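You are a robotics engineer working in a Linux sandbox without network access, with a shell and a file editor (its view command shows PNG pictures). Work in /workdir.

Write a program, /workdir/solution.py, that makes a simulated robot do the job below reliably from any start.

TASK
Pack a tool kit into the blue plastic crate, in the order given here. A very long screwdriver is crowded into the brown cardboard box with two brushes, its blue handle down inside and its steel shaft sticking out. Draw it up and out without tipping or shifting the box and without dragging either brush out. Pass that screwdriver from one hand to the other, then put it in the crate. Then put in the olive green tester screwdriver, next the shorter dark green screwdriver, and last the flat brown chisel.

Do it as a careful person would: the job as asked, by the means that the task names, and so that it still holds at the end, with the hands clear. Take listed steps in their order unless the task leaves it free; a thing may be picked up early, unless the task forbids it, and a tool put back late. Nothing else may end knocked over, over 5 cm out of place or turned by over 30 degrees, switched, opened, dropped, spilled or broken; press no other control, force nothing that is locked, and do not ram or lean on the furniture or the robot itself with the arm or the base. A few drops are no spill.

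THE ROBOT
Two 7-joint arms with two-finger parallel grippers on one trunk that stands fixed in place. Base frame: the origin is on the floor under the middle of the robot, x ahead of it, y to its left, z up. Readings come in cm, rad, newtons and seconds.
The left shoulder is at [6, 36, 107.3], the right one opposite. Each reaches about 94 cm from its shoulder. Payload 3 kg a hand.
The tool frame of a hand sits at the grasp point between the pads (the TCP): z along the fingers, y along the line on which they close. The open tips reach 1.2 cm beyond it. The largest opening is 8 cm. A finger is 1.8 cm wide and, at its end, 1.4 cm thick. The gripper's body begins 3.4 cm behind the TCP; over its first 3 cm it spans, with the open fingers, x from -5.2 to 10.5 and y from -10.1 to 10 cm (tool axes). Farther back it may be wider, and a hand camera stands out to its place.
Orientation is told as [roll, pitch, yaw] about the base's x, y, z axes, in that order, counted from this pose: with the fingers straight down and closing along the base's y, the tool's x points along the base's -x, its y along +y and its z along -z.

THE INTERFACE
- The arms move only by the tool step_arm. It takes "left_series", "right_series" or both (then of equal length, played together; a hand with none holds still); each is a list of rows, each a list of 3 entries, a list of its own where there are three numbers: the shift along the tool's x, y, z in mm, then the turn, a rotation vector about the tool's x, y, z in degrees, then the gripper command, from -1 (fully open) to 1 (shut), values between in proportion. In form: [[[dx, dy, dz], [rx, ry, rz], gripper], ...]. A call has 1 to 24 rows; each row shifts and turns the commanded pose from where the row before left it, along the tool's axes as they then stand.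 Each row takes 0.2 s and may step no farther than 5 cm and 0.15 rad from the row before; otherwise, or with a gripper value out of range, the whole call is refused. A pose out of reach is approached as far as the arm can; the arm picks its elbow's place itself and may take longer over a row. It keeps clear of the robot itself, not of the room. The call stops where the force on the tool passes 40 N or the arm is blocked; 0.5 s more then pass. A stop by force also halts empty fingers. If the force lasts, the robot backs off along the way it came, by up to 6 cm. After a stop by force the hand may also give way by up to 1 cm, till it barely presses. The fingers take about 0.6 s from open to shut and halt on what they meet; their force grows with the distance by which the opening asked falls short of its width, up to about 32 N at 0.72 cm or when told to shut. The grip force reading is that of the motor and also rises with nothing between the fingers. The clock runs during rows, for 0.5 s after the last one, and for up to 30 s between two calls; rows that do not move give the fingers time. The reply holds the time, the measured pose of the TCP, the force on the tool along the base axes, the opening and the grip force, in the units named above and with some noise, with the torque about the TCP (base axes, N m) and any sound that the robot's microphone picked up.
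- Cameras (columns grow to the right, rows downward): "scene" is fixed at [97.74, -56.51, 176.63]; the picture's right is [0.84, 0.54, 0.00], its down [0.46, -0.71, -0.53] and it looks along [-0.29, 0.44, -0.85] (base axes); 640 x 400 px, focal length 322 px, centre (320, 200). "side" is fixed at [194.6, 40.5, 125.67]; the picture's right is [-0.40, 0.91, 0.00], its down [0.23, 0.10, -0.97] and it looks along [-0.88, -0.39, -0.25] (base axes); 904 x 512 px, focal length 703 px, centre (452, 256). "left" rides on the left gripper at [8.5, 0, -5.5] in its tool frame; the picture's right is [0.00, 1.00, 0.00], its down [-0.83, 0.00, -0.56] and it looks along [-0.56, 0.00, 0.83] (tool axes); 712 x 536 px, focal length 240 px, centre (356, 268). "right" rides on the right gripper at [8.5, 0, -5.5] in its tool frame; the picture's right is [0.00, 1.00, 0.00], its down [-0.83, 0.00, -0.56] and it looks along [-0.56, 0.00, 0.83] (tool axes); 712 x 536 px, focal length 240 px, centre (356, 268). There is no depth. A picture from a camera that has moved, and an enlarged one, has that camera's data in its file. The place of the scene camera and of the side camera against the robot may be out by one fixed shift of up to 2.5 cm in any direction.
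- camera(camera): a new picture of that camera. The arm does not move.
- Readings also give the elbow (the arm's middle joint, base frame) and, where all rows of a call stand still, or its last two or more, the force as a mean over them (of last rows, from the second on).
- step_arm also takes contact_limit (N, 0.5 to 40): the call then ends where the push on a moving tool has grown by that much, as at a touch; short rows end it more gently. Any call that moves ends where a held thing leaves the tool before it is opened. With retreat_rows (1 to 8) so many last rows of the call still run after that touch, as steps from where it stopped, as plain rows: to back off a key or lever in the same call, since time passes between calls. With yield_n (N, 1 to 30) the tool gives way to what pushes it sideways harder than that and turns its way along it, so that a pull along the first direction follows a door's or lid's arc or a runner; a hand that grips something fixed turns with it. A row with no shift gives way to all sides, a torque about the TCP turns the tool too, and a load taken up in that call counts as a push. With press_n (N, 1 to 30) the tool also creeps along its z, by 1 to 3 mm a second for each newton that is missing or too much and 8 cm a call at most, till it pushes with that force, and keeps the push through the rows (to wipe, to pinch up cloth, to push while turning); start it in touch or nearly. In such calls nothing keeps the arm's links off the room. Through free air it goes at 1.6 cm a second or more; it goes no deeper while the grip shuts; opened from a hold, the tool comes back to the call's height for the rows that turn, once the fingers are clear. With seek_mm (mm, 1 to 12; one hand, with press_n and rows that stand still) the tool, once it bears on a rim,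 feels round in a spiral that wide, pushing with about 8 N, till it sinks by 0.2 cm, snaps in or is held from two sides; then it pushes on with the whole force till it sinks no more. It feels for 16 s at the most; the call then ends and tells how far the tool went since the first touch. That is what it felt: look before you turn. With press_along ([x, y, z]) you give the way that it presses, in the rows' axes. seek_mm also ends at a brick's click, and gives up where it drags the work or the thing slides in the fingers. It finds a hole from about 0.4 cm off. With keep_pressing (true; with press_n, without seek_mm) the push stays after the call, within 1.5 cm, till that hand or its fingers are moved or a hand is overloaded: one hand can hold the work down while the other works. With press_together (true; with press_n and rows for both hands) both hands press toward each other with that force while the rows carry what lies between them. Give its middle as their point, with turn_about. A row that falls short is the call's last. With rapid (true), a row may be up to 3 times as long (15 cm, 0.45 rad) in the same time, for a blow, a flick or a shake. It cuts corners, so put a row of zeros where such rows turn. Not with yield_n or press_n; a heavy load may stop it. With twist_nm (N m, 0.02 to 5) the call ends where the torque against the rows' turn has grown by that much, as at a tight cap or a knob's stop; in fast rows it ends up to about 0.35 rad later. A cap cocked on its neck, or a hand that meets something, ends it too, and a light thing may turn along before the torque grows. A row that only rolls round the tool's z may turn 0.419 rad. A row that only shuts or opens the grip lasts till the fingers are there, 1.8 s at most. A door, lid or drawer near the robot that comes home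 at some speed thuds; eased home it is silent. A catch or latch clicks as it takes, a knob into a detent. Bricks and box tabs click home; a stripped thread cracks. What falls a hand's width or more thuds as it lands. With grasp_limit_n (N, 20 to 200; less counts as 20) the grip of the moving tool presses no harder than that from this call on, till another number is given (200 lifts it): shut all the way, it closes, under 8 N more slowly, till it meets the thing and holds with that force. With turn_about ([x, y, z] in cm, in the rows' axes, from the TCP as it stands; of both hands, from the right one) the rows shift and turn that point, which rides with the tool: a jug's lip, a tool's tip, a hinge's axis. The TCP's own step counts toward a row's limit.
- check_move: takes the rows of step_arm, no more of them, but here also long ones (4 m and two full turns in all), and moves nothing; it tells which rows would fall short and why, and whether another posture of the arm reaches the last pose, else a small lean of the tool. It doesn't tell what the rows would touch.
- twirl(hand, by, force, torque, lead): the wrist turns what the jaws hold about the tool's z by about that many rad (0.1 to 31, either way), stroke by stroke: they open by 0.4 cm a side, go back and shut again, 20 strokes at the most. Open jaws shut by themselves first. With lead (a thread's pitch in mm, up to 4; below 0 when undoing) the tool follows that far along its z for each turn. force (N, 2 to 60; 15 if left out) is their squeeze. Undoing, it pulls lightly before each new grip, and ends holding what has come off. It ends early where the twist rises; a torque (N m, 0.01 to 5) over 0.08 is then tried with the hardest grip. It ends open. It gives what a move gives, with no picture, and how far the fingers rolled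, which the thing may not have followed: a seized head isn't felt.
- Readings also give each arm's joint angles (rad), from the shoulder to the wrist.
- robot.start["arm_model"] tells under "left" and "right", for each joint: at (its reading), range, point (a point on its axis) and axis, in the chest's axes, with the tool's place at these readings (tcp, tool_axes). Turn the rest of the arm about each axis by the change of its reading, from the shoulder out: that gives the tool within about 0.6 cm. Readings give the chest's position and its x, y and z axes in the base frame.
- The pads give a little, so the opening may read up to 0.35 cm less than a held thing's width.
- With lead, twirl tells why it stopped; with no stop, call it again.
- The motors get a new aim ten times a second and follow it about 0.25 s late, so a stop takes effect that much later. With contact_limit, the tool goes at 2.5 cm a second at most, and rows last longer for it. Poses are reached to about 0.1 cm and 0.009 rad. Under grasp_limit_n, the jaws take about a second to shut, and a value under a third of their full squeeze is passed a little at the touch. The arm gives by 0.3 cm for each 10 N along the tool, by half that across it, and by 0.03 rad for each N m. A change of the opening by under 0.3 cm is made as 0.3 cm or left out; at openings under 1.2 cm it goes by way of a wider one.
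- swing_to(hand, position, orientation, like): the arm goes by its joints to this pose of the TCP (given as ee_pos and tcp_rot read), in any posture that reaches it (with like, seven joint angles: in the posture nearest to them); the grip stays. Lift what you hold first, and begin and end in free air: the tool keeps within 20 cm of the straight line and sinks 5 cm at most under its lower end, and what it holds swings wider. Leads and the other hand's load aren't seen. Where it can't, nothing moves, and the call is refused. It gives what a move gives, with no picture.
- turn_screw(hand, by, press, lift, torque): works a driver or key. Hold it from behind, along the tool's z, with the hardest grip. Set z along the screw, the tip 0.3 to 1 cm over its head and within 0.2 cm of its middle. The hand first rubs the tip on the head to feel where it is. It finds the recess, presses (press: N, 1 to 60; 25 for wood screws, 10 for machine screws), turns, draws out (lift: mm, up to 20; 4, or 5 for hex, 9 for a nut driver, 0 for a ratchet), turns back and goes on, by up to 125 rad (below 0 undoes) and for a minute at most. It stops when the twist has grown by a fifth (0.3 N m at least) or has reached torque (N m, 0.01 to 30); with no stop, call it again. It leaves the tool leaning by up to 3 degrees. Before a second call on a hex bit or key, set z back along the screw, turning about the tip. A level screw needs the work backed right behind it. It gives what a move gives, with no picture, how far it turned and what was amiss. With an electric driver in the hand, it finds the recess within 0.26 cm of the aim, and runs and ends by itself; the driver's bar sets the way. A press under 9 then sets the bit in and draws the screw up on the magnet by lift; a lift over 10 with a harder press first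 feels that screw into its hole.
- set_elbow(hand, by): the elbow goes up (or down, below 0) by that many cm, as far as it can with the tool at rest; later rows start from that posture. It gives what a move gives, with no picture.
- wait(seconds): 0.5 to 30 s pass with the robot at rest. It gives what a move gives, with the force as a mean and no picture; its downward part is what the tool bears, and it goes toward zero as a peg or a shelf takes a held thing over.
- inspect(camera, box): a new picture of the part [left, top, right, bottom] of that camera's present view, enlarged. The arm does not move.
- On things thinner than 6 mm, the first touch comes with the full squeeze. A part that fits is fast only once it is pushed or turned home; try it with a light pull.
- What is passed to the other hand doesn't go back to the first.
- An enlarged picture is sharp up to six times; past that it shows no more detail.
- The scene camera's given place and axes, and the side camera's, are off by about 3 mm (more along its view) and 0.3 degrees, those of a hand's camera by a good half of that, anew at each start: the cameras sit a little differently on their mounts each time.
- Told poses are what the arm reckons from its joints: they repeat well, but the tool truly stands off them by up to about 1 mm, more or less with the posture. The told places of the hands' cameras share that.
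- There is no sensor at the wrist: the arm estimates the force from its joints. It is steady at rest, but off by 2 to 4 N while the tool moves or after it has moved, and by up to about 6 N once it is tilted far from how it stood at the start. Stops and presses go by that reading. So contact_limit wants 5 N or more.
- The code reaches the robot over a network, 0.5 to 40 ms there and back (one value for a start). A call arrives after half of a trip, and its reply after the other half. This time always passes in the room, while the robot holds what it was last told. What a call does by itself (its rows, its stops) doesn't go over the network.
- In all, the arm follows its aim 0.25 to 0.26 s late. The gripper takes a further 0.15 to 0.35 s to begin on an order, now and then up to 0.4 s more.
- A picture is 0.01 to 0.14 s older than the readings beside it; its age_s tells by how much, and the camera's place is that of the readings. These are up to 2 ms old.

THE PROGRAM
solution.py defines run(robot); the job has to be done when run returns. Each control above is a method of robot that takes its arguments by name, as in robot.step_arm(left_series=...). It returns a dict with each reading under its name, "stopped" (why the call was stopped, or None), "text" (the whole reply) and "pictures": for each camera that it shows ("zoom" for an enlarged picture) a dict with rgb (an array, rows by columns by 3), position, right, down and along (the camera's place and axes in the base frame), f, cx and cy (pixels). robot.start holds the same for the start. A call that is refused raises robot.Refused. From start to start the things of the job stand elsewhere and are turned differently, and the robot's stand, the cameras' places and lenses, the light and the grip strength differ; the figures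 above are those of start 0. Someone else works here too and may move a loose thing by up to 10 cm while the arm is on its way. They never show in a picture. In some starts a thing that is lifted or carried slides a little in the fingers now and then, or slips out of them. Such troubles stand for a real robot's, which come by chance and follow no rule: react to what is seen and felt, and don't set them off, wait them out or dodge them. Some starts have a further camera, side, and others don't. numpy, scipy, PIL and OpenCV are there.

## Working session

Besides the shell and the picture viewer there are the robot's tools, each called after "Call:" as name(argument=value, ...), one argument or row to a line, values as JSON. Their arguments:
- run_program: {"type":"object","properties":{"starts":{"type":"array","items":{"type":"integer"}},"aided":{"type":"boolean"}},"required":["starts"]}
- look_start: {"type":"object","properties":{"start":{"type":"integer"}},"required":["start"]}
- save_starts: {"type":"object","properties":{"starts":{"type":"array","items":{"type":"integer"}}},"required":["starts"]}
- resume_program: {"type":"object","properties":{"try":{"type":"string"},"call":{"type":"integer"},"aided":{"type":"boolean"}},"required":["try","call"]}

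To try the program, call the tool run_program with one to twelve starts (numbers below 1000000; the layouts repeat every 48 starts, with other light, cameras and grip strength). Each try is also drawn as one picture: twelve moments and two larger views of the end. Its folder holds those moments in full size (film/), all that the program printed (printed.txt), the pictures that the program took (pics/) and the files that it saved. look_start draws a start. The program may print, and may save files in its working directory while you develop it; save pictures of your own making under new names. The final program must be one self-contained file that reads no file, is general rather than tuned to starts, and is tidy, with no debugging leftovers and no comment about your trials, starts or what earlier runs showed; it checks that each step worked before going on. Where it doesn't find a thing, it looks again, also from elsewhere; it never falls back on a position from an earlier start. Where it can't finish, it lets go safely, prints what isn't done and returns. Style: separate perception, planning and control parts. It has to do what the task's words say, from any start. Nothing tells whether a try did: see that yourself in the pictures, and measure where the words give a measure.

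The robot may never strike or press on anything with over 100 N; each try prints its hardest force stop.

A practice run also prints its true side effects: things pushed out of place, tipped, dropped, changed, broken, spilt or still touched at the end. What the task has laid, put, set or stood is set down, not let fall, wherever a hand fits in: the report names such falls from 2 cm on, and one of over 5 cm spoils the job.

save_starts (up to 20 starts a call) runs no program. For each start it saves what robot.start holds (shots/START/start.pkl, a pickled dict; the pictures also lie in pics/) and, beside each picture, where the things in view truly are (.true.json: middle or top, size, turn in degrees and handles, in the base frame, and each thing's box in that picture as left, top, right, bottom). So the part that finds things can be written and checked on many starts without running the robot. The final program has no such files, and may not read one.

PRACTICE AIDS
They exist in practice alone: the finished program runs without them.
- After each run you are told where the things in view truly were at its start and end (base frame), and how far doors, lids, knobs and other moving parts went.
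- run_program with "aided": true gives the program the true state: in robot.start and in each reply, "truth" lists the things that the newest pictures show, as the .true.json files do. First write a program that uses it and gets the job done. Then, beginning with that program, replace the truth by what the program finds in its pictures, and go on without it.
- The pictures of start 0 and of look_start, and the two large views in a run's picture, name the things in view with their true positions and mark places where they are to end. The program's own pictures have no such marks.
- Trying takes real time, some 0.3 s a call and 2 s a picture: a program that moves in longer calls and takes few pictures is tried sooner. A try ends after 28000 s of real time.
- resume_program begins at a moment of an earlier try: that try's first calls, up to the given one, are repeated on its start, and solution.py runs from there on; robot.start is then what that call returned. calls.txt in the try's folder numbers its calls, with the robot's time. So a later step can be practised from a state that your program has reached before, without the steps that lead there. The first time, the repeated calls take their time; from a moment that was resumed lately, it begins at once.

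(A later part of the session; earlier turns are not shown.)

```bash
cd /workdir && cat src/c_planning.py
```

```text
# =============================================================================
# Planning
# =============================================================================

LEAST_SLACK = 0.25
SKIM = 0.1
STAND_OFF = 11.0
LIFT = 3.5
RELEASE_GAP = 1.6
SWING = 0.2


def patch(centre, half):
    """The corners of a level patch round a point."""
    return corners(centre - np.r_[half, 0], centre + np.r_[half, 0])


def least(balls, distances):
    return (distances - balls[..., 3]).min(-1)


def separation(a, b):
    """The least gap between two sets of balls."""
    a, b = a.astype(np.float32), b.astype(np.float32)
    squares = dot(a[..., :3], a[..., :3]) + np.swapaxes(dot(b[..., :3], b[..., :3]), -1, -2)
    squares -= 2 * a[..., :3] @ np.swapaxes(b[..., :3], -1, -2)
    return (np.sqrt(np.abs(squares)) - a[..., 3:] - b[..., None, :, 3]).min((-1, -2))


def backed(T, by):
    """A hand's pose drawn back along its fingers."""
    return shifted(T, -T[..., :3, 2] * by)


def lean(T):
    return np.arccos(np.clip(-T[..., 2, 2], -1, 1))


def effort_of(start, goals):
    """A small cost for how far a hand has to go and to turn."""
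    cosine = ((start[:3, :3] * goals[..., :3, :3]).sum((-1, -2)) - 1) / 2
    return 0.015 * np.linalg.norm(goals[..., :3, 3] - start[:3, 3], axis=-1) + 0.3 * np.arccos(np.clip(cosine, -1, 1))


def strain(*slacks):
    """A cost for each row of slacks that grows as one runs out; over 100 once one has."""
    slacks = np.column_stack(slacks)
    short = np.maximum(LEAST_SLACK - slacks, 0)
    return (3 * np.exp(-np.maximum(slacks, 0) / 0.6) + 10 * short).sum(1) + 100 * short.any(1)


def optimise(cost, bounds, rng, effort=1.0):
    """The cheapest parameters that a random search within the bounds finds, and their cost."""
    low, high = np.array(bounds, float).T

    def costs(rows):
        return np.concatenate([cost(part.T) for part in np.array_split(rows, 1 + len(rows) // 300)])

    pool = rng.uniform(low, high, (int(1500 * effort), len(low)))
    price = costs(pool)
    for spread, lines in ((0.15, 40), (0.1, 28), (0.07, 20), (0.05, 14), (0.03, 10), (0.03, 6), (0.015, 4), (0.008, 3)):
        kept = np.argsort(price)[:int(lines * effort + 0.5)]
        steps = rng.normal(0, spread, (len(kept), 400 // lines, len(low))) * (high - low)
        steps *= rng.random(steps.shape) < 0.6
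        steps[:, 0] = 0
        tried = np.clip(pool[kept, None] + steps, low, high)
        prices = costs(tried.reshape(-1, len(low))).reshape(len(kept), -1)
        pool, price = tried[np.arange(len(kept)), prices.argmin(1)], prices.min(1)
    return pool[price.argmin()], price.min()


def cheapest_path(lengths, least_strains, strain_of, most_checks=250):
    """The cheapest chain of legs from point 0 to point 1, or None. The true strain of a leg,
    strain_of(i, j), is worked out only once the leg looks worth taking."""
    prices, known = lengths + least_strains + 0.3, np.zeros(lengths.shape, bool)
    while True:
        usable = (prices < 100) & (known | (known.sum() < 2 * most_checks))
        following = csgraph.dijkstra(prices * usable, indices=1, return_predecessors=True)[1]
        if following[0] < 0:
            return None
        path = [0]
        while path[-1] != 1:
            path.append(following[path[-1]])
        unknown = [(i, j) for i, j in zip(path, path[1:]) if not known[i, j]]
        if not unknown:
            return path
        for i, j in unknown:
            prices[i, j] = prices[j, i] = lengths[i, j] + strain_of(i, j)
            known[i, j] = known[j, i] = True


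def square_grip(s, flip, pitch):
    """The pose of a tool in a hand that holds it at s, pitched about the line of closing."""
    rot = spin(EY, pitch) @ spin(EZ, np.pi * (flip > 0)) @ FINGERS_DOWN
    return inverse(pose(rot, np.multiply.outer(s, EX)))


@dataclass
class Pick:
    """A way to take a lying tool: the place along it, and the hand's flip, pitch and skew."""
    hand: str
    tool: Tool
    way: np.ndarray
    relay: bool = False     # whether the tool is only to be laid where it can be taken better

    @property
    def opening(self):
        width, skew = self.tool.grip_near(self.way[0])[1], np.abs(self.way[3])
        return np.minimum((width + 2 * PAD_HALF_WIDTH * np.sin(skew)) / np.cos(skew) + 2.6, FULL_OPENING)

    def grasp(self, T, floor):
        """The hand's pose on the tool that lies at T, and the hold that it gives."""
        s, flip, pitch, skew = self.way
        s = self.tool.grip_near(s)[0]
        rot = spin(EY, pitch) @ spin(EZ, np.pi * (flip > 0)) @ FINGERS_DOWN
        pos = self.tool.point(T, s)
        pos[..., 2] = floor + SKIM + fingertip_depth(rot, 0)
        grip = inverse(pose(spin(EZ, heading(T)) @ rot, pos)) @ T
        return pose(spin(EZ, heading(T) + skew) @ rot, pos), Hold(self.hand, self.tool, grip)


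@dataclass
class Berth:
    """Where a hand lets go of a tool, how far above that it comes in, and the gap left under it."""
    tcp: np.ndarray
    rise: float
    gap: float


class Planner:
    """Chooses grasps, places and routes that the arms can reach without touching anything."""

    def __init__(self, arms, room, mishaps=()):
        self.arms, self.room, self.mishaps = arms, room, mishaps
        self.rng = np.random.default_rng(0)

    def search(self, cost, bounds, what):
        for effort in (1.0, 3.0):
            best, price = optimise(cost, bounds, self.rng, effort)
            if price < 100:
                return best, price
        raise Setback(f"there is no clear way to {what}")

    def wariness(self, tcp):
        """A cost for poses that are like those at which a hand was held up."""
        return sum(6 * np.exp(-effort_of(T, tcp) / 0.12) for T in self.mishaps)

    def clearance(self, balls):
        return least(balls, self.room.distance(balls[..., :3]))

    def tool_clearance(self, balls, but):
        return least(balls, self.room.tool_distance(balls[..., :3], but))

    def headroom(self, balls):
        return least(balls, balls[..., 2] - self.room.floor(balls[..., :3]))

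    def slacks(self, hand, poses, opening):
        """What a hand has to spare at each of the poses: in reach, in roll, in the wrist,
        between hand or arm and what stands about, and between palm and bench."""
        arm, limits = self.arms[hand].posture(poses)
        body = place_balls(poses, hand_balls(opening))
        free = [self.clearance(body), self.clearance(arm), self.headroom(body[..., FINGERS:, :]) - 0.6]
        return np.concatenate([limits, np.stack(free, -1)], -1)

    # ---- picking up ---------------------------------------------------------

    def pick_bounds(self, tool):
        return [(tool.grips[0][0], tool.grips[-1][1]), (-1, 1), (-0.75, 0.75), (-0.9, 0.9)]

    def pick_cost(self, pick, T):
        tcp, hold = pick.grasp(T, self.room.floor(pick.tool.point(T)))
        poses = np.stack([tcp, shifted(tcp, EZ * LIFT), backed(tcp, STAND_OFF * 0.6), backed(tcp, STAND_OFF)])
        body = place_balls(tcp, hand_balls(pick.opening))
        squared = self.clearance(hold.balls(tcp)) + max(1.5 - self.clearance(place_balls(T, pick.tool.balls())), 0)
        cost = strain(self.slacks(pick.hand, poses, pick.opening).min(0), self.tool_clearance(body, pick.tool),
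                      self.tool_clearance(body[:, FINGERS:], None), np.maximum(squared, LEAST_SLACK))
        skew = np.abs(pick.way[3])
        cost += 1.5 * lean(tcp) ** 2 + 3 * skew + 8 * skew ** 2 + pick.tool.imbalance(hold.place)
        return cost + self.wariness(tcp), hold

    def still_clear(self, pick, T):
        return self.pick_cost(Pick(pick.hand, pick.tool, pick.way[:, None]), T)[0][0] < 100

    def pick(self, hand, tool, T, bounds=(), sequel=lambda hold, rest: 0.0):
        """The best way to take a tool, counting the cost of what the hold is then used for."""
        def cost(p):
            price, hold = self.pick_cost(Pick(hand, tool, p[:4]), T)
            return price + sequel(hold, p[4:])

        best, price = self.search(cost, self.pick_bounds(tool) + list(bounds), f"take the {tool.name}")
        return Pick(hand, tool, best[:4]), price

    # ---- setting down -------------------------------------------------------

    def berth(self, hold, frame, p):
        """The berth for a place (x, y in a frame), heading, roll, dip and gap; and the tool's fall."""
        x, y, yaw, roll, dip, gap_left = p
        tool, gap_left = hold.tool, np.maximum(gap_left, 0)
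        rot = spin(EZ, yaw) @ spin(EY, tool.slope + dip) @ spin(EX, roll)
        rot = frame[:3, :3] @ rot @ np.swapaxes(hold.grip[..., :3, :3], -1, -2)
        balls = hold.balls(pose(rot))
        depth = np.maximum(-least(balls, balls[..., 2]), fingertip_depth(rot, hold.width + RELEASE_GAP))
        pos = frame[:3, 3] + np.multiply.outer(x, frame[:3, 0]) + np.multiply.outer(y, frame[:3, 1])
        floor = self.room.floor(pos)
        pos[..., 2] = floor + depth + gap_left
        tcp = pose(rot, pos)
        fall = tool.point(tcp @ hold.grip, tool.balance)[..., 2] - (floor + tool.lying - tool.slope * tool.balance)
        rise = np.where(self.room.in_crate(pos), CRATE_SIZE[2] - CRATE_FLOOR + 2 - gap_left, LIFT) + SWING * hold.lever
        return Berth(tcp, rise, gap_left), fall

    def berth_cost(self, hold, berth, fall, p):
        poses = np.stack([shifted(berth.tcp, np.multiply.outer(berth.rise * k, EZ)) for k in (0, 0.33, 0.67, 1)])
        opening = hold.width + RELEASE_GAP
        low = np.concatenate([place_balls(berth.tcp, hand_balls(opening)), hold.balls(berth.tcp)], -2)
        cost = strain(self.slacks(hold.hand, poses, opening).min(0), 0.8 * self.tool_clearance(low, hold.tool) + 0.1,
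                      4.3 - fall)
        tilt = 0.4 * lean(berth.tcp) ** 2 + (6 if hold.tool.flat else 1.5) * p[3] ** 2 + 3 * p[4] ** 2
        cost += tilt + self.wariness(berth.tcp)
        return cost + 0.5 * np.maximum(fall, 0) ** 2 + 3 * np.maximum(fall - 1.5, 0) + 0.5 * (berth.gap > 0)

    def stow_bounds(self, tool):
        x, y = CRATE_SIZE[:2] / 2 - CRATE_WALL - 3
        roll, dip = 0.3 if tool.flat else 0.6, 4.0 / tool.length
        return [(-x, x), (-y, y), (-np.pi, np.pi), (-roll, roll), (-dip, dip), (-4, 3)]

    def stow_cost(self, hold, p):
        berth, fall = self.berth(hold, self.room.crate, p)
        balls = place_balls(inverse(self.room.crate), hold.balls(berth.tcp))
        inside = CRATE_SIZE[:2] / 2 - CRATE_WALL - np.abs(balls[..., :2]) - balls[..., 3:]
        return self.berth_cost(hold, berth, fall, p) + strain(inside.min(-2))

    def stow(self, hold, tcp):
        def cost(p):
            return self.stow_cost(hold, p) + effort_of(tcp, self.berth(hold, self.room.crate, p)[0].tcp)

        best, _ = self.search(cost, self.stow_bounds(hold.tool), f"lay the {hold.tool.name} in the crate")
        return self.berth(hold, self.room.crate, best)[0]

    def rest_bounds(self, tool):
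        return [(45, 85), (-30, 30), (-np.pi, np.pi), (-0.1, 0.1), (-0.05, 0.05), (0, 0)]

    def rest_cost(self, hold, p, taker):
        """The cost of laying a tool on the bench for a hand to take it up again from above."""
        berth, fall = self.berth(hold, pose(), p)
        balls, T = hold.balls(berth.tcp), berth.tcp @ hold.grip
        again = [self.slacks(taker, hand_pose(hold.tool.point(T, hold.tool.balance) + EZ, heading(T) + turn), 5.0)
                 for turn in (0, np.pi)]
        open_bench = strain(self.room.inland(balls).min(-1) / 4 - 0.5, self.clearance(balls) / 3,
                            self.tool_clearance(balls, hold.tool) / 2, np.where(self.room.in_crate(T[..., :3, 3]), -9, 9))
        return self.berth_cost(hold, berth, fall, p) + open_bench + np.minimum(*(strain(s) for s in again))

    def rest(self, hold, tcp, taker):
        def cost(p):
            return self.rest_cost(hold, p, taker) + effort_of(tcp, self.berth(hold, pose(), p)[0].tcp)

        best, _ = self.search(cost, self.rest_bounds(hold.tool), f"lay the {hold.tool.name} on the bench")
        return self.berth(hold, pose(), best)[0]

    # ---- passing from hand to hand ------------------------------------------

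    MEETING_BOUNDS = [(45, 80), (-22, 22), (6, 26), (-np.pi, np.pi), (-0.9, 0.9), (-0.9, 0.9), (0, 1)]

    def stowing_grips(self, hand, tool):
        """Grips from which a hand can lay a tool in the crate, and their costs."""
        def grip(p):
            return square_grip(*p[:3])

        def cost(p):
            return self.stow_cost(Hold(hand, tool, grip(p)), p[3:]) + 0.5 * p[2] ** 2 + 1.5 * tool.imbalance(p[0])

        for effort in (1.0, 3.0):
            found = [optimise(cost, [stretch[:2], (flip, flip), (-0.6, 0.6)] + self.stow_bounds(tool), self.rng, effort)
                     for stretch in tool.grips for flip in (-1, 1)]
            found = [(grip(p), price) for p, price in found if price < 100]
            if found:
                return tuple(np.array(column) for column in zip(*found))
        raise Setback(f"there is no clear way to lay the {tool.name} in the crate")

    def meeting(self, hold, grips, p):
        """The poses of giver and taker, the taker's hold and its cost, for a place (x, y, height),
        a heading, the two hands' rolls about the tool and a choice among the taker's grips."""
        x, y, height, yaw, giver_roll, taker_roll, choice = p
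        choice = np.minimum(choice * len(grips[0]), len(grips[0]) - 1).astype(int)
        taken = Hold(OTHER[hold.hand], hold.tool, grips[0][choice])
        T = pose(spin(EZ, yaw), np.stack([x, y, self.room.level + height], -1)) @ pose(pos=-hold.tool.balance * EX)
        giver, taker = (T @ pose(spin(EX, roll)) @ inverse(h.grip) for roll, h in ((giver_roll, hold), (taker_roll, taken)))
        return giver, taker, taken, grips[1][choice]

    def meeting_cost(self, hold, grips, p):
        giver, taker, taken, cost = self.meeting(hold, grips, p)
        hands, arms = [], []
        for h, tcp in ((hold, giver), (taken, taker)):
            poses = np.stack([tcp, backed(tcp, STAND_OFF)])
            hands.append(place_balls(poses, hand_balls(h.width + 3.5)))
            arms.append(self.arms[h.hand].posture(poses)[0])
            cost = cost + strain(self.slacks(h.hand, poses, h.width + 3.5).min(0) - (0.5, 0, 0.5, 1, 1, 3))
            cost = cost + 0.3 * lean(tcp) ** 2
        bodies = [np.concatenate([hand[..., FINGERS::2, :], arm], -2) for hand, arm in zip(hands, arms)]
        apart = [separation(a, b) for k in (0, 1) for a, b in ((arms[k][0], bodies[1 - k][0]), (bodies[k][1], bodies[1 - k][0]))]
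        uncrossed = SIDE[taken.hand] * (backed(taker, 20) - backed(giver, 20))[:, 1, 3]
        balls = hold.balls(giver, SWING)
        cost += strain(separation(hands[0][0], hands[1][0]) / 1.5 - 0.7, np.min(apart, 0) / 2 - 1.5, uncrossed / 8 - 0.5,
                       self.clearance(balls) / 2 - 0.5, self.room.inland(balls).min(-1) / 4,
                       np.where(self.room.in_crate(balls[..., :3]).any(-1), -9, 9))
        return cost + 0.04 * p[2] + 1.0 * np.cos(p[4] - p[5]) ** 2

    def meet(self, hold, grips, tcp):
        """Where the hands meet: the giver's pose, the taker's, and the hold that the taker gets."""
        def cost(p):
            return self.meeting_cost(hold, grips, p) + effort_of(tcp, self.meeting(hold, grips, p)[0])

        best, _ = self.search(cost, self.MEETING_BOUNDS, f"pass the {hold.tool.name}")
        return self.meeting(hold, grips, best)[:3]

    # ---- looking ------------------------------------------------------------

    def viewpoint(self, hand, now, points, other, flaw):
        """A pose from which a hand's camera has the points in view, and its cost.
        flaw(eye, lines) is the caller's cost for places of the camera and its lines of sight."""
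        def cost(tcp):
            eye = carry(tcp, CAMERA_PLACE[None])
            lines = np.linspace(points, eye, 24)[1:]
            body = np.concatenate([place_balls(tcp, HAND[::8]), self.arms[hand].posture(tcp)[0]], -2)
            price = strain(self.slacks(hand, tcp, FULL_OPENING) - (2.5, 0, 1, 3, 3, 6), separation(body, other[::4]) / 3 - 4)
            price += 20 * (1 - dot(unit(points.mean(0) - eye[:, 0]), tcp[:, :3, :3] @ CAMERA_AIM)[:, 0])
            price += 3 * np.exp(-np.maximum(self.room.distance(lines).min(0), 0) / 1.5).mean(-1)
            return price + flaw(eye[:, 0], lines) + effort_of(now, tcp)

        heights = self.room.level + np.array([14, 48])
        bounds = [(38, 90), (-55, 55), heights, (-np.pi, np.pi), (-1.0, 0.6)]
        best, price = self.search(lambda p: cost(hand_pose(p[:3].T, p[3], p[4])), bounds, "look")
        staying = cost(now[None])[0] - 1.0
        return (now, staying) if staying < price else (hand_pose(best[:3], *best[3:]), price)

    def overlook(self, hand, now, target, other, earlier):
        """A pose that looks down on a place from elsewhere than the earlier eyes did, and its cost."""
        def flaw(eye, _):
            repeats = sum(4 * np.exp(-np.linalg.norm(eye - seen, axis=1) / 12) for seen in earlier)
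            return repeats + 6 * (1 + unit(target - eye)[:, 2]) + (np.linalg.norm(target - eye, axis=1) / 20 - 2) ** 2

        return self.viewpoint(hand, now, patch(target, (4, 4))[::2], other, flaw)

    def search_places(self, last_seen):
        """Places at which to look for a tool: where it was last seen, then all over the bench."""
        places = np.column_stack(combinations((58.0, 84.0), np.arange(-44.0, 45, 22)))
        places = np.vstack([self.room.crate[:2, 3], places[self.room.inland(places) > -5]])
        centre = (60, 0) if last_seen is None else last_seen[:2]
        places = sorted(places, key=lambda place: np.linalg.norm(place - centre))
        return [np.r_[place, self.room.level] for place in [centre] * 2 + places * 2]

    def side_view(self, now, hold, tcp, other):
        """A pose from which the free hand sees the held tool from the side."""
        points = hold.tool.point(tcp @ hold.grip, np.linspace(0, hold.tool.length, 7))

        def flaw(eye, lines):
            rays = points.mean(0) - eye
            hidden = block_distance(lines, backed(tcp, 30), np.array([7, 21, 26.6])).min(0) < 0.5
            return (4 * hidden.mean(-1) + 4 * (1 - np.abs(unit(rays) @ tcp[:3, 1])) ** 2
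                    + (np.linalg.norm(rays, axis=1) / 50 - 0.9) ** 2)

        return self.viewpoint(OTHER[hold.hand], now, points, other, flaw)[0]

    # ---- routes -------------------------------------------------------------

    def route_slacks(self, hand, poses, opening, hold, other):
        body = place_balls(poses, hand_balls(opening))
        if hold:
            body = np.concatenate([body, hold.balls(poses, SWING)], -2)
        everything = np.concatenate([body, self.arms[hand].posture(poses)[0]], -2)
        free = [self.clearance(body) - 1.0, self.headroom(body) - 1.0, body[..., 0].min(-1) - 22,
                self.tool_clearance(body, hold and hold.tool) - 0.5, separation(everything, other) - 2.0]
        return np.concatenate([self.slacks(hand, poses, opening), np.stack(free, -1)], -1)

    def hazard(self, hold, poses):
        """How badly a tool would land if it fell: far, by a wall or near the bench's edge."""
        points = hold.tool.point(poses @ hold.grip, np.linspace(0, hold.tool.length, 5)[:, None])
        height = points[..., 2].mean(0) - self.room.level
        points[..., 2] = self.room.level + 2
        crowded = np.exp(-np.maximum(self.room.distance(points), 0) / 5).mean(0)
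        return 0.04 * height + 1.5 * crowded + 2 * np.exp(-np.maximum(self.room.inland(points[1]), 0) / 5)

    def way_points(self, a, b, count):
        """The two ends of a route, places above them, and places strewn about between them."""
        heights = np.arange(min(a[2], b[2]), max(a[2], b[2], self.room.level + 45), 3.0)
        above = [np.r_[c[:2], z, c[3:]] for c in (a, b) for z in (*heights, a[2], b[2]) if z > c[2] + 1]
        shares = np.clip(self.rng.uniform(-0.4, 1.4, (count, 2)), 0, 1)
        strewn = a + (b - a) * np.repeat(shares, 3, axis=1)
        strewn[:, :2] += self.rng.normal(0, 10, (count, 2)) * (self.rng.random((count, 1)) < 0.7)
        strewn[:, 2] = self.rng.choice(heights, count)
        return np.vstack([a, b, *above, strewn])

    def blocked_legs(self, poses):
        """For each pair of poses, whether the straight way between them leads the palm into something."""
        palms = backed(poses, 7)[:, :3, 3].astype(np.float32)
        return self.room.distance(np.linspace(palms[:, None], palms, 16)[1:-1]).min(0) < 2.8

    def route(self, hand, start, goal, opening, hold, other):
        """Poses that lead a hand, with what it holds, to a goal and keep it clear of all."""
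        def roll_to_spare(end):
            return min(self.arms[hand].posture(from_coordinates(np.linspace(a, end, 90)))[1][:, 1].min(), 0)

        def slacks(c):
            nearness = np.clip(1.3 - np.linalg.norm(c[:, :3] - [[a[:3]], [b[:3]]], axis=-1) / 10, 0, 1)
            return (self.route_slacks(hand, from_coordinates(c), opening, hold, other)
                    + (nearness[..., None] * allowance[:, None]).max(0))

        def leg_strain(i, j):
            return strain(slacks(np.linspace(points[i], points[j], int(sizes[i, j] / 2.5) + 2)).min(0)[None])[0]

        a, b = coordinates(start), coordinates(goal)
        turn = wrap(b[5] - a[5])
        b = max((np.r_[b[:5], a[5] + t] for t in (turn, turn - np.copysign(2 * np.pi, turn))), key=roll_to_spare)
        allowance = np.maximum(0.6 - self.route_slacks(hand, np.stack([start, goal]), opening, hold, other), 0)
        for count in (150, 0, 60):
            points = self.way_points(a, b, count)
            crowding = strain(slacks(points))
            points, crowding = points[crowding < 100], crowding[crowding < 100]
            poses = from_coordinates(points)
            sizes = leg_size(points[:, None], points) @ (1, max(hold.lever, 12) if hold else 12)
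            rates = 0.02 + 0.04 * (self.hazard(hold, poses) if hold else 0 * crowding)
            path = cheapest_path(0.3 + sizes * (rates[:, None] + rates) / 2,
                                 np.maximum(crowding[:, None], crowding) + 100 * self.blocked_legs(poses), leg_strain)
            if path:
                break
        else:
            raise Setback(f"there is no clear route for the {hand} hand")
        return [from_coordinates(c) for p, q in zip(points[path], points[path[1:]])
                for c in np.linspace(p, q, int(abs(q[5] - p[5]) / 2.2) + 2)[1:]]
```

```bash
cd /workdir && cat src/d_control.py && cat src/e_job.py
```

```text
# =============================================================================
# Control
# =============================================================================

class Rig:
    """Moves the arms, works the grippers and takes pictures; keeps the newest readings."""
    MOST_ROWS = 24
    TOUCH = 7.0

    def __init__(self, robot):
        self.robot, self.reading = robot, robot.start
        chest = pose(np.array(robot.start["chest axes"]).T, robot.start["chest position"])
        self.arms = {hand: Arm(hand, robot.start["arm_model"][hand], chest) for hand in SIDE}
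        self.asked = {hand: FULL_OPENING for hand in SIDE}
        self.mishaps = []
        self.casts = dict.fromkeys((*SIDE, "scene"), 0.0)
        self.casts = {camera: colour_cast(self.view(camera, robot.start)) for camera in self.casts}
        self.first_views = {camera: self.view(camera, robot.start) for camera in self.casts}
        self.first_poses = {hand: self.tcp(hand) for hand in SIDE}

    def tcp(self, hand):
        rot = Rotation.from_euler("xyz", self.reading[hand + "_tcp_rot"]).as_matrix()
        return pose(rot @ FINGERS_DOWN, self.reading[hand + "_ee_pos"])

    def opening(self, hand):
        return self.reading[hand + "_gripper_width"]

    def body(self, hand):
        return self.arms[hand].body(self.tcp(hand), self.opening(hand))

    def view(self, camera, reply):
        """A camera's picture in a reply, with the robot masked out."""
        pictures = reply["pictures"]
        view = View(pictures["zoom" if "zoom" in pictures else camera], self.casts[camera])
        for hand in SIDE:
            if hand == camera:
                view.blank_hand(self.tcp(hand), self.opening(hand))
            else:
                view.blank_balls(view.clear, self.body(hand) + (0, 0, 0, 0 if camera in SIDE else 2))
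        return view

    def look(self, camera):
        return self.view(camera, self.robot.camera(camera=camera))

    def look_closely(self, hand, points):
        """A view from a hand's camera, enlarged to show the given points."""
        first, since = self.first_views[hand], self.first_poses[hand] @ inverse(self.tcp(hand))
        size = np.array(first.size)
        pixels = np.clip(first.project(carry(since, points)), 0, size)
        extent = size * np.clip((np.ptp(pixels, axis=0) / size).max(), 0.17, 0.95)
        corner = np.clip((pixels.min(0) + pixels.max(0) - extent) / 2, 0, size - extent)
        box = np.r_[corner, corner + extent].astype(int).tolist()
        return self.view(hand, self.robot.inspect(camera=hand, box=box))

    def rows(self, hand, poses):
        """The rows that lead a hand from the first of the poses through the others."""
        steps = inverse(poses[:-1]) @ poses[1:]
        turns = Rotation.from_matrix(steps[:, :3, :3]).as_rotvec(degrees=True)
        grip = 1 - 2 * self.asked[hand] / FULL_OPENING
        return [[(10 * step[:3, 3]).tolist(), turn.tolist(), grip] for step, turn in zip(steps, turns)]

    def leg(self, hand, goal):
        """Coordinates of the hand as it stands and of a goal, less than a half turn apart."""
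        start, goal = coordinates(self.tcp(hand)), coordinates(goal)
        goal[5] = start[5] + wrap(goal[5] - start[5])
        return start, goal

    def command(self, control, **arguments):
        """Calls a control of the robot and tells why it was stopped, if it was."""
        try:
            self.reading = control(**arguments)
        except self.robot.Refused as refusal:
            raise Setback(f"a move was refused: {refusal}") from refusal
        return self.reading["stopped"]

    def send(self, series, **limits):
        return self.command(self.robot.step_arm, **{hand + "_series": rows for hand, rows in series.items()}, **limits)

    def stray(self, hand):
        """How far an elbow is from where the arm's model has it."""
        return np.linalg.norm(self.body(hand)[Arm.ELBOW, :3] - self.reading[hand + "_elbow"])

    def lift_elbow(self, hand):
        if self.stray(hand) > 6:
            with suppress(Setback):
                self.command(self.robot.set_elbow, hand=hand, by=30)

    def swing_home(self, hand):
        """Takes an arm by its joints back to the pose and the posture that it started in."""
        start = self.robot.start
        self.command(self.robot.swing_to, hand=hand, position=start[hand + "_ee_pos"],
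                     orientation=start[hand + "_tcp_rot"], like=start[hand + "_joint angles"])

    def glide(self, goals, pace=1.0):
        """Takes one hand or both straight to their goals, easing in and out."""
        while True:
            legs = {hand: self.leg(hand, goal) for hand, goal in goals.items()}
            need = max(np.max(leg_size(*leg) / (3.0, 0.095)) for leg in legs.values()) / pace + 1
            parts = int(np.ceil(need / self.MOST_ROWS))
            t = np.linspace(0, 1, int(np.ceil(need / parts)) + 1)[:, None]
            poses = {hand: from_coordinates(a + (b - a) * t * t * (3 - 2 * t) / parts) for hand, (a, b) in legs.items()}
            stopped = self.send({hand: self.rows(hand, poses[hand]) for hand in goals})
            if stopped:
                raise Setback(f"a move was stopped: {stopped}")
            for hand in goals:
                distance, angle = gap(self.tcp(hand), poses[hand][-1])
                if distance > 1.5 or angle > 0.12:
                    raise Setback(f"the {hand} hand fell short")
            if parts == 1:
                return

    def feel(self, hand, goal, step=0.5):
        """Takes a hand slowly toward a goal; tells why it stopped on the way, if it did."""
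        a, b = self.leg(hand, goal)
        count = np.clip(np.ceil(np.max(leg_size(a, b) / (step, 0.05))), 1, self.MOST_ROWS)
        poses = from_coordinates(np.linspace(a, b, int(count) + 1))
        opening = self.opening(hand)
        stopped = self.send({hand: self.rows(hand, poses)}, contact_limit=self.TOUCH)
        if self.opening(hand) < opening / 2:
            raise Setback(f"the {hand} hand lost what it held")
        return stopped

    def creep(self, hand, goal, tolerance=0.25):
        """Takes a hand slowly to a goal and tells whether it got there. A touch that holds it up
        twice running, farther from the goal than the tolerance, is a setback."""
        for _ in range(4):
            before = gap(self.tcp(hand), goal)[0]
            stopped = self.feel(hand, goal)
            left = gap(self.tcp(hand), goal)[0]
            if left < (0.25 if stopped else 0.5):
                return True
            if before - left < 0.5:
                break
        if left > tolerance:
            self.mishaps.append(goal)
            raise Setback(f"the {hand} hand was held up {left:.1f} cm short")
        return False

    def touch_down(self, hand, goal, early=0.0):
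        """Brings a hand down to where it should touch; tells how much higher it did, or None."""
        if self.creep(hand, shifted(goal, 0.9 * EZ), early) and not self.feel(hand, shifted(goal, -1.5 * EZ), 0.1):
            return None
        return self.tcp(hand)[2, 3] - goal[2, 3]

    def pinch(self, hand, width, tolerance):
        """Shuts the fingers on a thing of a known width. They stop short at first, so as not to
        squeeze something thinner; if the width is wrong, they open again and that is a setback."""
        opening = self.asked[hand]
        for stage in (max(width - 0.8, 0), 0):
            self.grip(hand, stage)
            found = self.opening(hand)
            if not -0.45 < found - width < tolerance + 2 * (stage > 0):
                self.grip(hand, opening)
                raise Setback(f"the {hand} hand closed to {found:.1f} cm, not to {width:.1f} cm")

    def grip(self, hand, opening):
        self.asked[hand] = float(np.clip(opening, 0, FULL_OPENING))
        self.send({hand: self.rows(hand, np.array([self.tcp(hand)] * 2))})


# =============================================================================
# The job
# =============================================================================

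PARKING = {hand: hand_pose((50, side * 52, 121), -side * 0.5, -0.2) for hand, side in SIDE.items()}
SURVEY = {"left": hand_pose((66, 14, 120), 0, 0.05), "right": hand_pose((66, -26, 120), 0, 0.05)}
SURVEY_CROSS = np.array([(5.5, 0, 0), (0, 4, 0), (-4, 0, 0), (0, -6, 0), (0, 0, 0)])
SURVEY_SHIFTS = np.array([(0, 0, 0), (4, 10, 2), (-6, 4, 5)])
MOST_STEPS = 24
MOST_STRAY = 16.0


class Job:
    """Packs the kit tool by tool; after a setback it looks again and goes on from what it finds."""

    def __init__(self, robot):
        self.rig = Rig(robot)
        self.room = self.planner = self.crate_in_scene = None
        self.packer = self.packer_grips = self.hold = self.doubted = None
        self.last_seen = {}
        self.passed = False
        self.relaid, self.packed = set(), []

    # ---- looking ------------------------------------------------------------

    def survey_from(self, shift):
        views = {hand: [] for hand in SIDE}
        for step in SURVEY_CROSS:
            self.rig.glide({hand: shifted(SURVEY[hand], shift + step) for hand in SIDE})
            for hand in SIDE:
                views[hand].append(self.rig.look(hand))
        points, colours = zip(*(stereo_cloud(cross[-1], cross[:-1]) for cross in views.values()))
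        return build_room(np.vstack(points), np.vstack(colours), views["left"][::2] + views["right"][-1:])

    def survey(self):
        """Builds the room's model and notes where the tools lie."""
        rig = self.rig
        for shift in SURVEY_SHIFTS:
            try:
                self.room = room = self.survey_from(shift)
                break
            except Setback as setback:
                print(f"Survey: {setback}; looking from elsewhere.")
        else:
            raise Halt("the bench with the crate was not found")
        self.planner = Planner(rig.arms, room, rig.mishaps)
        self.packer = "left" if room.crate[1, 3] > 0 else "right"
        self.crate_in_scene = seek_crate(rig.first_views["scene"], room.crate, 4, rise=2.5)[0]
        views = [rig.look_closely(hand, patch(np.r_[rig.tcp(hand)[:2, 3], room.level], (25, 28))) for hand in SIDE]
        for tool in KIT:
            self.note(tool, sight_tool(views, room, tool, np.array([60, 0, room.level]), np.array([40, 55])))

    def crate_moved(self):
        """Follows the crate in the scene camera; tells whether it stands elsewhere than it did."""
        view, before = self.rig.look("scene"), self.crate_in_scene
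        match = crate_match([view], before)
        if match > 0.5:
            return False
        T, better = seek_crate(view, before, 11, 0.36)
        if better < max(match + 0.25, 0.5) or np.dot(gap(T, before), (1, 20)) < 1.5:
            return False
        self.room.move_crate(self.room.crate @ inverse(before) @ T)
        self.crate_in_scene = T
        print("The crate has been moved.")
        return True

    def note(self, tool, sightings):
        """Enters the best sighting of a tool in the room's model, or strikes the tool from it."""
        self.room.tools.pop(tool, None)
        if sightings and sightings[0].score > LEAST_SCORE:
            self.room.tools[tool] = sightings[0].pose
            self.last_seen[tool] = tool.point(sightings[0].pose)
        return self.room.tools.get(tool)

    def look_over(self, target, eyes):
        """A view down on a place, from whichever hand has the better way to it."""
        rig, options = self.rig, []
        for hand in SIDE:
            with suppress(Setback):
                T, price = self.planner.overlook(hand, rig.tcp(hand), target, rig.body(OTHER[hand]), eyes)
                options.append((price, hand, T))
        if not options:
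            raise Setback("no hand can look at the place")
        _, hand, T = min(options, key=lambda option: option[0])
        self.travel(hand, T)
        rig.grip(hand, FULL_OPENING)
        view = rig.look_closely(hand, patch(target, (24, 24)))
        eyes.append(view.eye)
        return view

    def locate(self, tool):
        """Where a tool lies; if that is not known, the hands look for it from place to place."""
        eyes = []
        for target in self.planner.search_places(self.last_seen.get(tool)):
            if tool in self.room.tools:
                break
            with suppress(Setback):
                self.note(tool, sight_tool([self.look_over(target, eyes)], self.room, tool, target, 28))
        if tool not in self.room.tools:
            raise Halt(f"the {tool.name} was not found")
        return self.room.tools[tool]

    def watch(self, tcp):
        """Takes the free hand to where it sees the held tool from the side, with its hand at tcp."""
        rig, hand = self.rig, self.hold.hand
        watcher, bodies = OTHER[hand], np.vstack([rig.body(hand), rig.arms[hand].body(tcp)])
        self.travel(watcher, self.planner.side_view(rig.tcp(watcher), self.hold, tcp, bodies))

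    def review_grip(self):
        """Has the free hand's camera measure how the held tool sits, if need be from a better
        place; tells whether that has changed."""
        rig, hold = self.rig, self.hold
        tcp = rig.tcp(hold.hand)
        ends, margin = carry(tcp, hold.ends()), 3 + 0.2 * hold.lever
        for again in (False, True):
            if again:
                self.watch(tcp)
            view = rig.look_closely(OTHER[hold.hand], corners(ends.min(0) - margin, ends.max(0) + margin))
            sighting = sight_held([view, rig.look(hold.hand)], hold, tcp)
            self.check_hold()
            if sighting.score > SURE_SCORE and sighting.shown > 0.2:
                self.hold = Hold(hold.hand, hold.tool, inverse(tcp) @ sighting.pose)
                break
        return np.linalg.norm(self.hold.ends() - hold.ends(), axis=1).max() > 1.2

    # ---- moving -------------------------------------------------------------

    def holds(self, hand):
        return self.hold is not None and self.hold.hand == hand

    def check_hold(self):
        """Makes sure that the fingers still hold the tool."""
        hold = self.hold
        if hold and self.rig.opening(hold.hand) < 0.5 * min(width for _, _, width in hold.tool.grips):
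            self.last_seen[hold.tool] = hold.tool.point(self.rig.tcp(hold.hand) @ hold.grip, hold.tool.balance)
            self.hold = None
            raise Setback(f"the {hold.tool.name} slipped out of the {hold.hand} hand")

    def route(self, hand, goal):
        rig, other = self.rig, self.rig.body(OTHER[hand])
        if self.holds(OTHER[hand]):
            other = np.vstack([other, self.hold.balls(rig.tcp(OTHER[hand]))])
        opening = max(rig.opening(hand), rig.asked[hand])
        return self.planner.route(hand, rig.tcp(hand), goal, opening, self.hold if self.holds(hand) else None, other)

    def follow(self, hand, route):
        for T in route:
            self.rig.glide({hand: T}, 0.8 if self.holds(hand) else 1.0)
            self.rig.lift_elbow(hand)
            self.check_hold()
            if self.rig.stray(hand) > MOST_STRAY:
                raise Setback(f"the {hand} elbow has strayed")

    def travel(self, hand, goal):
        """Takes a hand to a goal by a clear route; the other hand makes way if it has to."""
        if np.sum(gap(self.rig.tcp(hand), goal)) > 0.05:
            try:
                route = self.route(hand, goal)
            except Setback:
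                self.park(OTHER[hand])
                route = self.route(hand, goal)
            self.follow(hand, route)

    def park(self, hand):
        """Takes an empty hand out of the way."""
        if not self.holds(hand) and gap(self.rig.tcp(hand), PARKING[hand])[0] > 2:
            self.follow(hand, self.route(hand, PARKING[hand]))

    # ---- the steps ----------------------------------------------------------

    def hand_for(self, tool):
        """The hand that has to take a tool up for its next step."""
        return OTHER[self.packer] if tool is LONG and not self.passed else self.packer

    def choose_pick(self, tool, T):
        """The way to take a tool: for passing it, for laying it in the crate, or for laying it nearer."""
        planner, hand = self.planner, self.hand_for(tool)
        if hand == self.packer:
            bounds, sequel = planner.stow_bounds(tool), planner.stow_cost
        else:
            self.packer_grips = grips = planner.stowing_grips(self.packer, tool)
            bounds, sequel = planner.MEETING_BOUNDS, lambda hold, p: planner.meeting_cost(hold, grips, p)
        best, price = None, np.inf
        with suppress(Setback):
            best, price = planner.pick(hand, tool, T, bounds, sequel)
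        if price < 5 or (best and tool in self.relaid):
            return best
        price -= planner.stowing_grips(self.packer, tool)[1].min() + 3
        for helper in (hand,) if tool is LONG and self.passed else SIDE:
            with suppress(Setback):
                pick, cost = planner.pick(helper, tool, T, planner.rest_bounds(tool),
                                          lambda hold, p: planner.rest_cost(hold, p, hand))
                if cost < price:
                    best, price = pick, cost
                    best.relay = True
        if best is None:
            raise Setback(f"there is no clear way to take the {tool.name}")
        return best

    def last_look(self, hand, tool, T):
        """Makes sure that a tool still lies between the open fingers."""
        view = self.rig.look(hand)
        there = fit_lying(view, view.clear, self.room, tool, T)
        doubted, self.doubted = self.doubted, T
        if doubted is not None and gap(doubted, T)[0] < 1.0:
            return
        if there.shown > 0.15 and there.score < LEAST_SCORE:
            raise Setback(f"the {tool.name} is no longer between the fingers")

    def fetch(self, tool):
        """Takes a tool up, unless a close look shows that it no longer lies as it did."""
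        rig, room = self.rig, self.room
        expected = self.locate(tool)
        pick = self.choose_pick(tool, expected)
        hand = pick.hand
        self.park(OTHER[hand])
        rig.asked[hand] = float(pick.opening)
        planned = pick.grasp(expected, room.floor(tool.point(expected)))[0]
        self.travel(hand, backed(planned, STAND_OFF))
        T = self.note(tool, sight_again(rig.look(hand), room, tool, expected))
        if T is None:
            raise Setback(f"the {tool.name} is not where it was seen")
        if tool.flat and T[:3, 0] @ expected[:3, 0] < 0:
            T = T @ pose(spin(EZ, np.pi), tool.length * EX)
        grasp, hold = pick.grasp(T, room.floor(tool.point(T)))
        distance, angle = gap(grasp, planned)
        if distance > 2.0 or angle > 0.25 or not self.planner.still_clear(pick, T):
            return
        rig.glide({hand: backed(grasp, STAND_OFF - 2)})
        error = rig.touch_down(hand, shifted(grasp, -SKIM * EZ))
        if error is not None:
            rig.glide({hand: shifted(rig.tcp(hand), SKIM * EZ)})
        self.last_look(hand, tool, shifted(T, (error or 0.0) * EZ))
        rig.pinch(hand, hold.width, 0.5 + 4 * abs(pick.way[3]))
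        self.hold = hold
        del room.tools[tool]
        room.relevel(error or 0.0)
        rig.creep(hand, shifted(rig.tcp(hand), LIFT * EZ))
        if pick.relay:
            self.lay_nearer()

    def hand_over(self):
        """Passes the held tool to the other hand."""
        rig, planned = self.rig, self.hold
        giver, taker, tool = planned.hand, OTHER[planned.hand], planned.tool
        giving, taking, taken = self.planner.meet(planned, self.packer_grips, rig.tcp(giver))
        opening = float(taken.width + 3.5)
        if separation(rig.body(taker), place_balls(giving, HAND)) < 15:
            self.park(taker)
        self.travel(giver, giving)
        rig.asked[taker] = opening
        self.travel(taker, backed(taking, STAND_OFF))
        self.review_grip()
        aim = rig.tcp(giver) @ self.hold.grip @ inverse(giving @ planned.grip) @ taking
        if gap(aim, taking)[0] > 4:
            return
        self.travel(taker, backed(aim, STAND_OFF - 2))
        rig.creep(taker, aim, 0.6)
        self.check_hold()
        try:
            rig.pinch(taker, taken.width, 0.45)
        except Setback:
            rig.creep(taker, backed(aim, STAND_OFF))
            raise
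        self.hold, self.passed = taken, True
        rig.grip(giver, planned.width + 3.5)
        rig.creep(giver, backed(rig.tcp(giver), STAND_OFF))
        self.check_hold()

    def release(self, rise):
        """Lets go of the tool, which rests on something, and rises; tells where it should now lie."""
        rig, hand, tool = self.rig, self.hold.hand, self.hold.tool
        self.check_hold()
        T = rig.tcp(hand) @ self.hold.grip
        rig.grip(hand, self.hold.width + RELEASE_GAP)
        self.hold = None
        self.last_seen[tool] = middle = tool.point(T)
        self.room.tools[tool] = tool.lying_at(middle, heading(T), self.room.floor(middle))
        rig.creep(hand, shifted(rig.tcp(hand), rise * EZ))
        return self.room.tools[tool]

    def set_down(self, berth):
        """Lowers the held tool to its berth and lets go; tells where it should now lie."""
        rig, hand = self.rig, self.hold.hand
        if berth.gap > 0.3:
            rig.creep(hand, berth.tcp, 1.0)
        elif rig.touch_down(hand, shifted(berth.tcp, -berth.gap * EZ), 1.2) is not None:
            rig.glide({hand: shifted(rig.tcp(hand), (SKIM + abs(berth.tcp[2, 1]) * RELEASE_GAP / 2) * EZ)})
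        return self.release(berth.rise)

    def lay_nearer(self):
        """Lays the held tool on the open bench, where the hand that needs it can take it well."""
        hand, tool = self.hold.hand, self.hold.tool
        berth = self.planner.rest(self.hold, self.rig.tcp(hand), self.hand_for(tool))
        self.travel(hand, shifted(berth.tcp, berth.rise * EZ))
        self.relaid.add(tool)
        self.set_down(berth)

    def stow(self):
        """Lays the held tool in the crate and makes sure that it lies there."""
        rig, room, hand, tool = self.rig, self.room, self.hold.hand, self.hold.tool
        self.crate_moved()
        try:
            berth = self.planner.stow(self.hold, rig.tcp(hand))
        except Setback:
            return self.lay_nearer()
        if block_distance(rig.tcp(hand)[:3, 3], room.crate, CRATE_SIZE) < -CRATE_WALL:
            self.travel(hand, shifted(berth.tcp, LIFT * EZ))
        else:
            entry = shifted(berth.tcp, berth.rise * EZ)
            if tool is LONG:
                self.watch(entry)
            self.travel(hand, entry)
            if self.crate_moved() or (tool is LONG and self.review_grip()):
                return
        expected = self.set_down(berth)
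        self.note(tool, sight_again(rig.look(hand), room, tool, expected))
        if room.in_crate(tool.point(self.locate(tool))):
            self.packed.append(tool)

    def untangle(self, hand):
        """Brings an arm whose elbow has strayed back to its usual posture, high over the bench."""
        rig = self.rig
        rig.lift_elbow(hand)
        if rig.stray(hand) > MOST_STRAY:
            self.park(OTHER[hand])
            high = rig.tcp(hand)
            high[2, 3] = max(high[2, 3], self.room.level + 38)
            rig.creep(hand, high, np.inf)
            rig.swing_home(hand)

    def recover(self):
        """After a setback, draws the empty hands back from whatever they are near."""
        with suppress(Setback):
            self.check_hold()
        for hand in SIDE:
            T = self.rig.tcp(hand)
            if not self.holds(hand) and T[2, 3] < self.room.level + 6:
                with suppress(Setback):
                    self.rig.grip(hand, max(self.rig.opening(hand), self.rig.asked[hand]))
                    self.rig.creep(hand, shifted(T, 6 * EZ) if self.room.in_crate(T[:3, 3]) else backed(T, 8))
            with suppress(Setback):
                self.untangle(hand)

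    def pack(self, tool):
        for _ in range(MOST_STEPS):
            try:
                if self.hold is None:
                    self.fetch(tool)
                elif self.hold.hand != self.hand_for(tool):
                    self.lay_nearer()
                elif self.hold.hand == self.packer:
                    self.stow()
                else:
                    self.hand_over()
            except Setback as setback:
                print(f"Setback: {setback}.")
                self.recover()
            if tool in self.packed:
                print(f"The {tool.name} is in the crate.")
                return
        raise Halt(f"the {tool.name} could not be packed")

    def lower_here(self):
        """Sets the held tool down on whatever is under it."""
        hand = self.hold.hand
        goal = self.rig.tcp(hand)
        goal[2, 3] = self.room.level
        self.rig.creep(hand, goal, np.inf)
        self.rig.glide({hand: shifted(self.rig.tcp(hand), 3 * SKIM * EZ)})
        self.release(2 * LIFT)

    def finish(self):
        """Sets down what is still held and takes the hands out of the way."""
        for way in (self.lay_nearer, self.lower_here):
            if self.hold:
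                with suppress(Setback):
                    way()
        for hand in (*SIDE, *SIDE):
            with suppress(Setback):
                self.park(hand)


def run(robot):
    job = Job(robot)
    try:
        job.survey()
        for tool in KIT:
            job.pack(tool)
    except Halt as reason:
        print(f"Stopped: {reason}.")
        print("Not packed: " + ", ".join(tool.name for tool in KIT if tool not in job.packed) + ".")
    if job.planner:
        job.finish()
```

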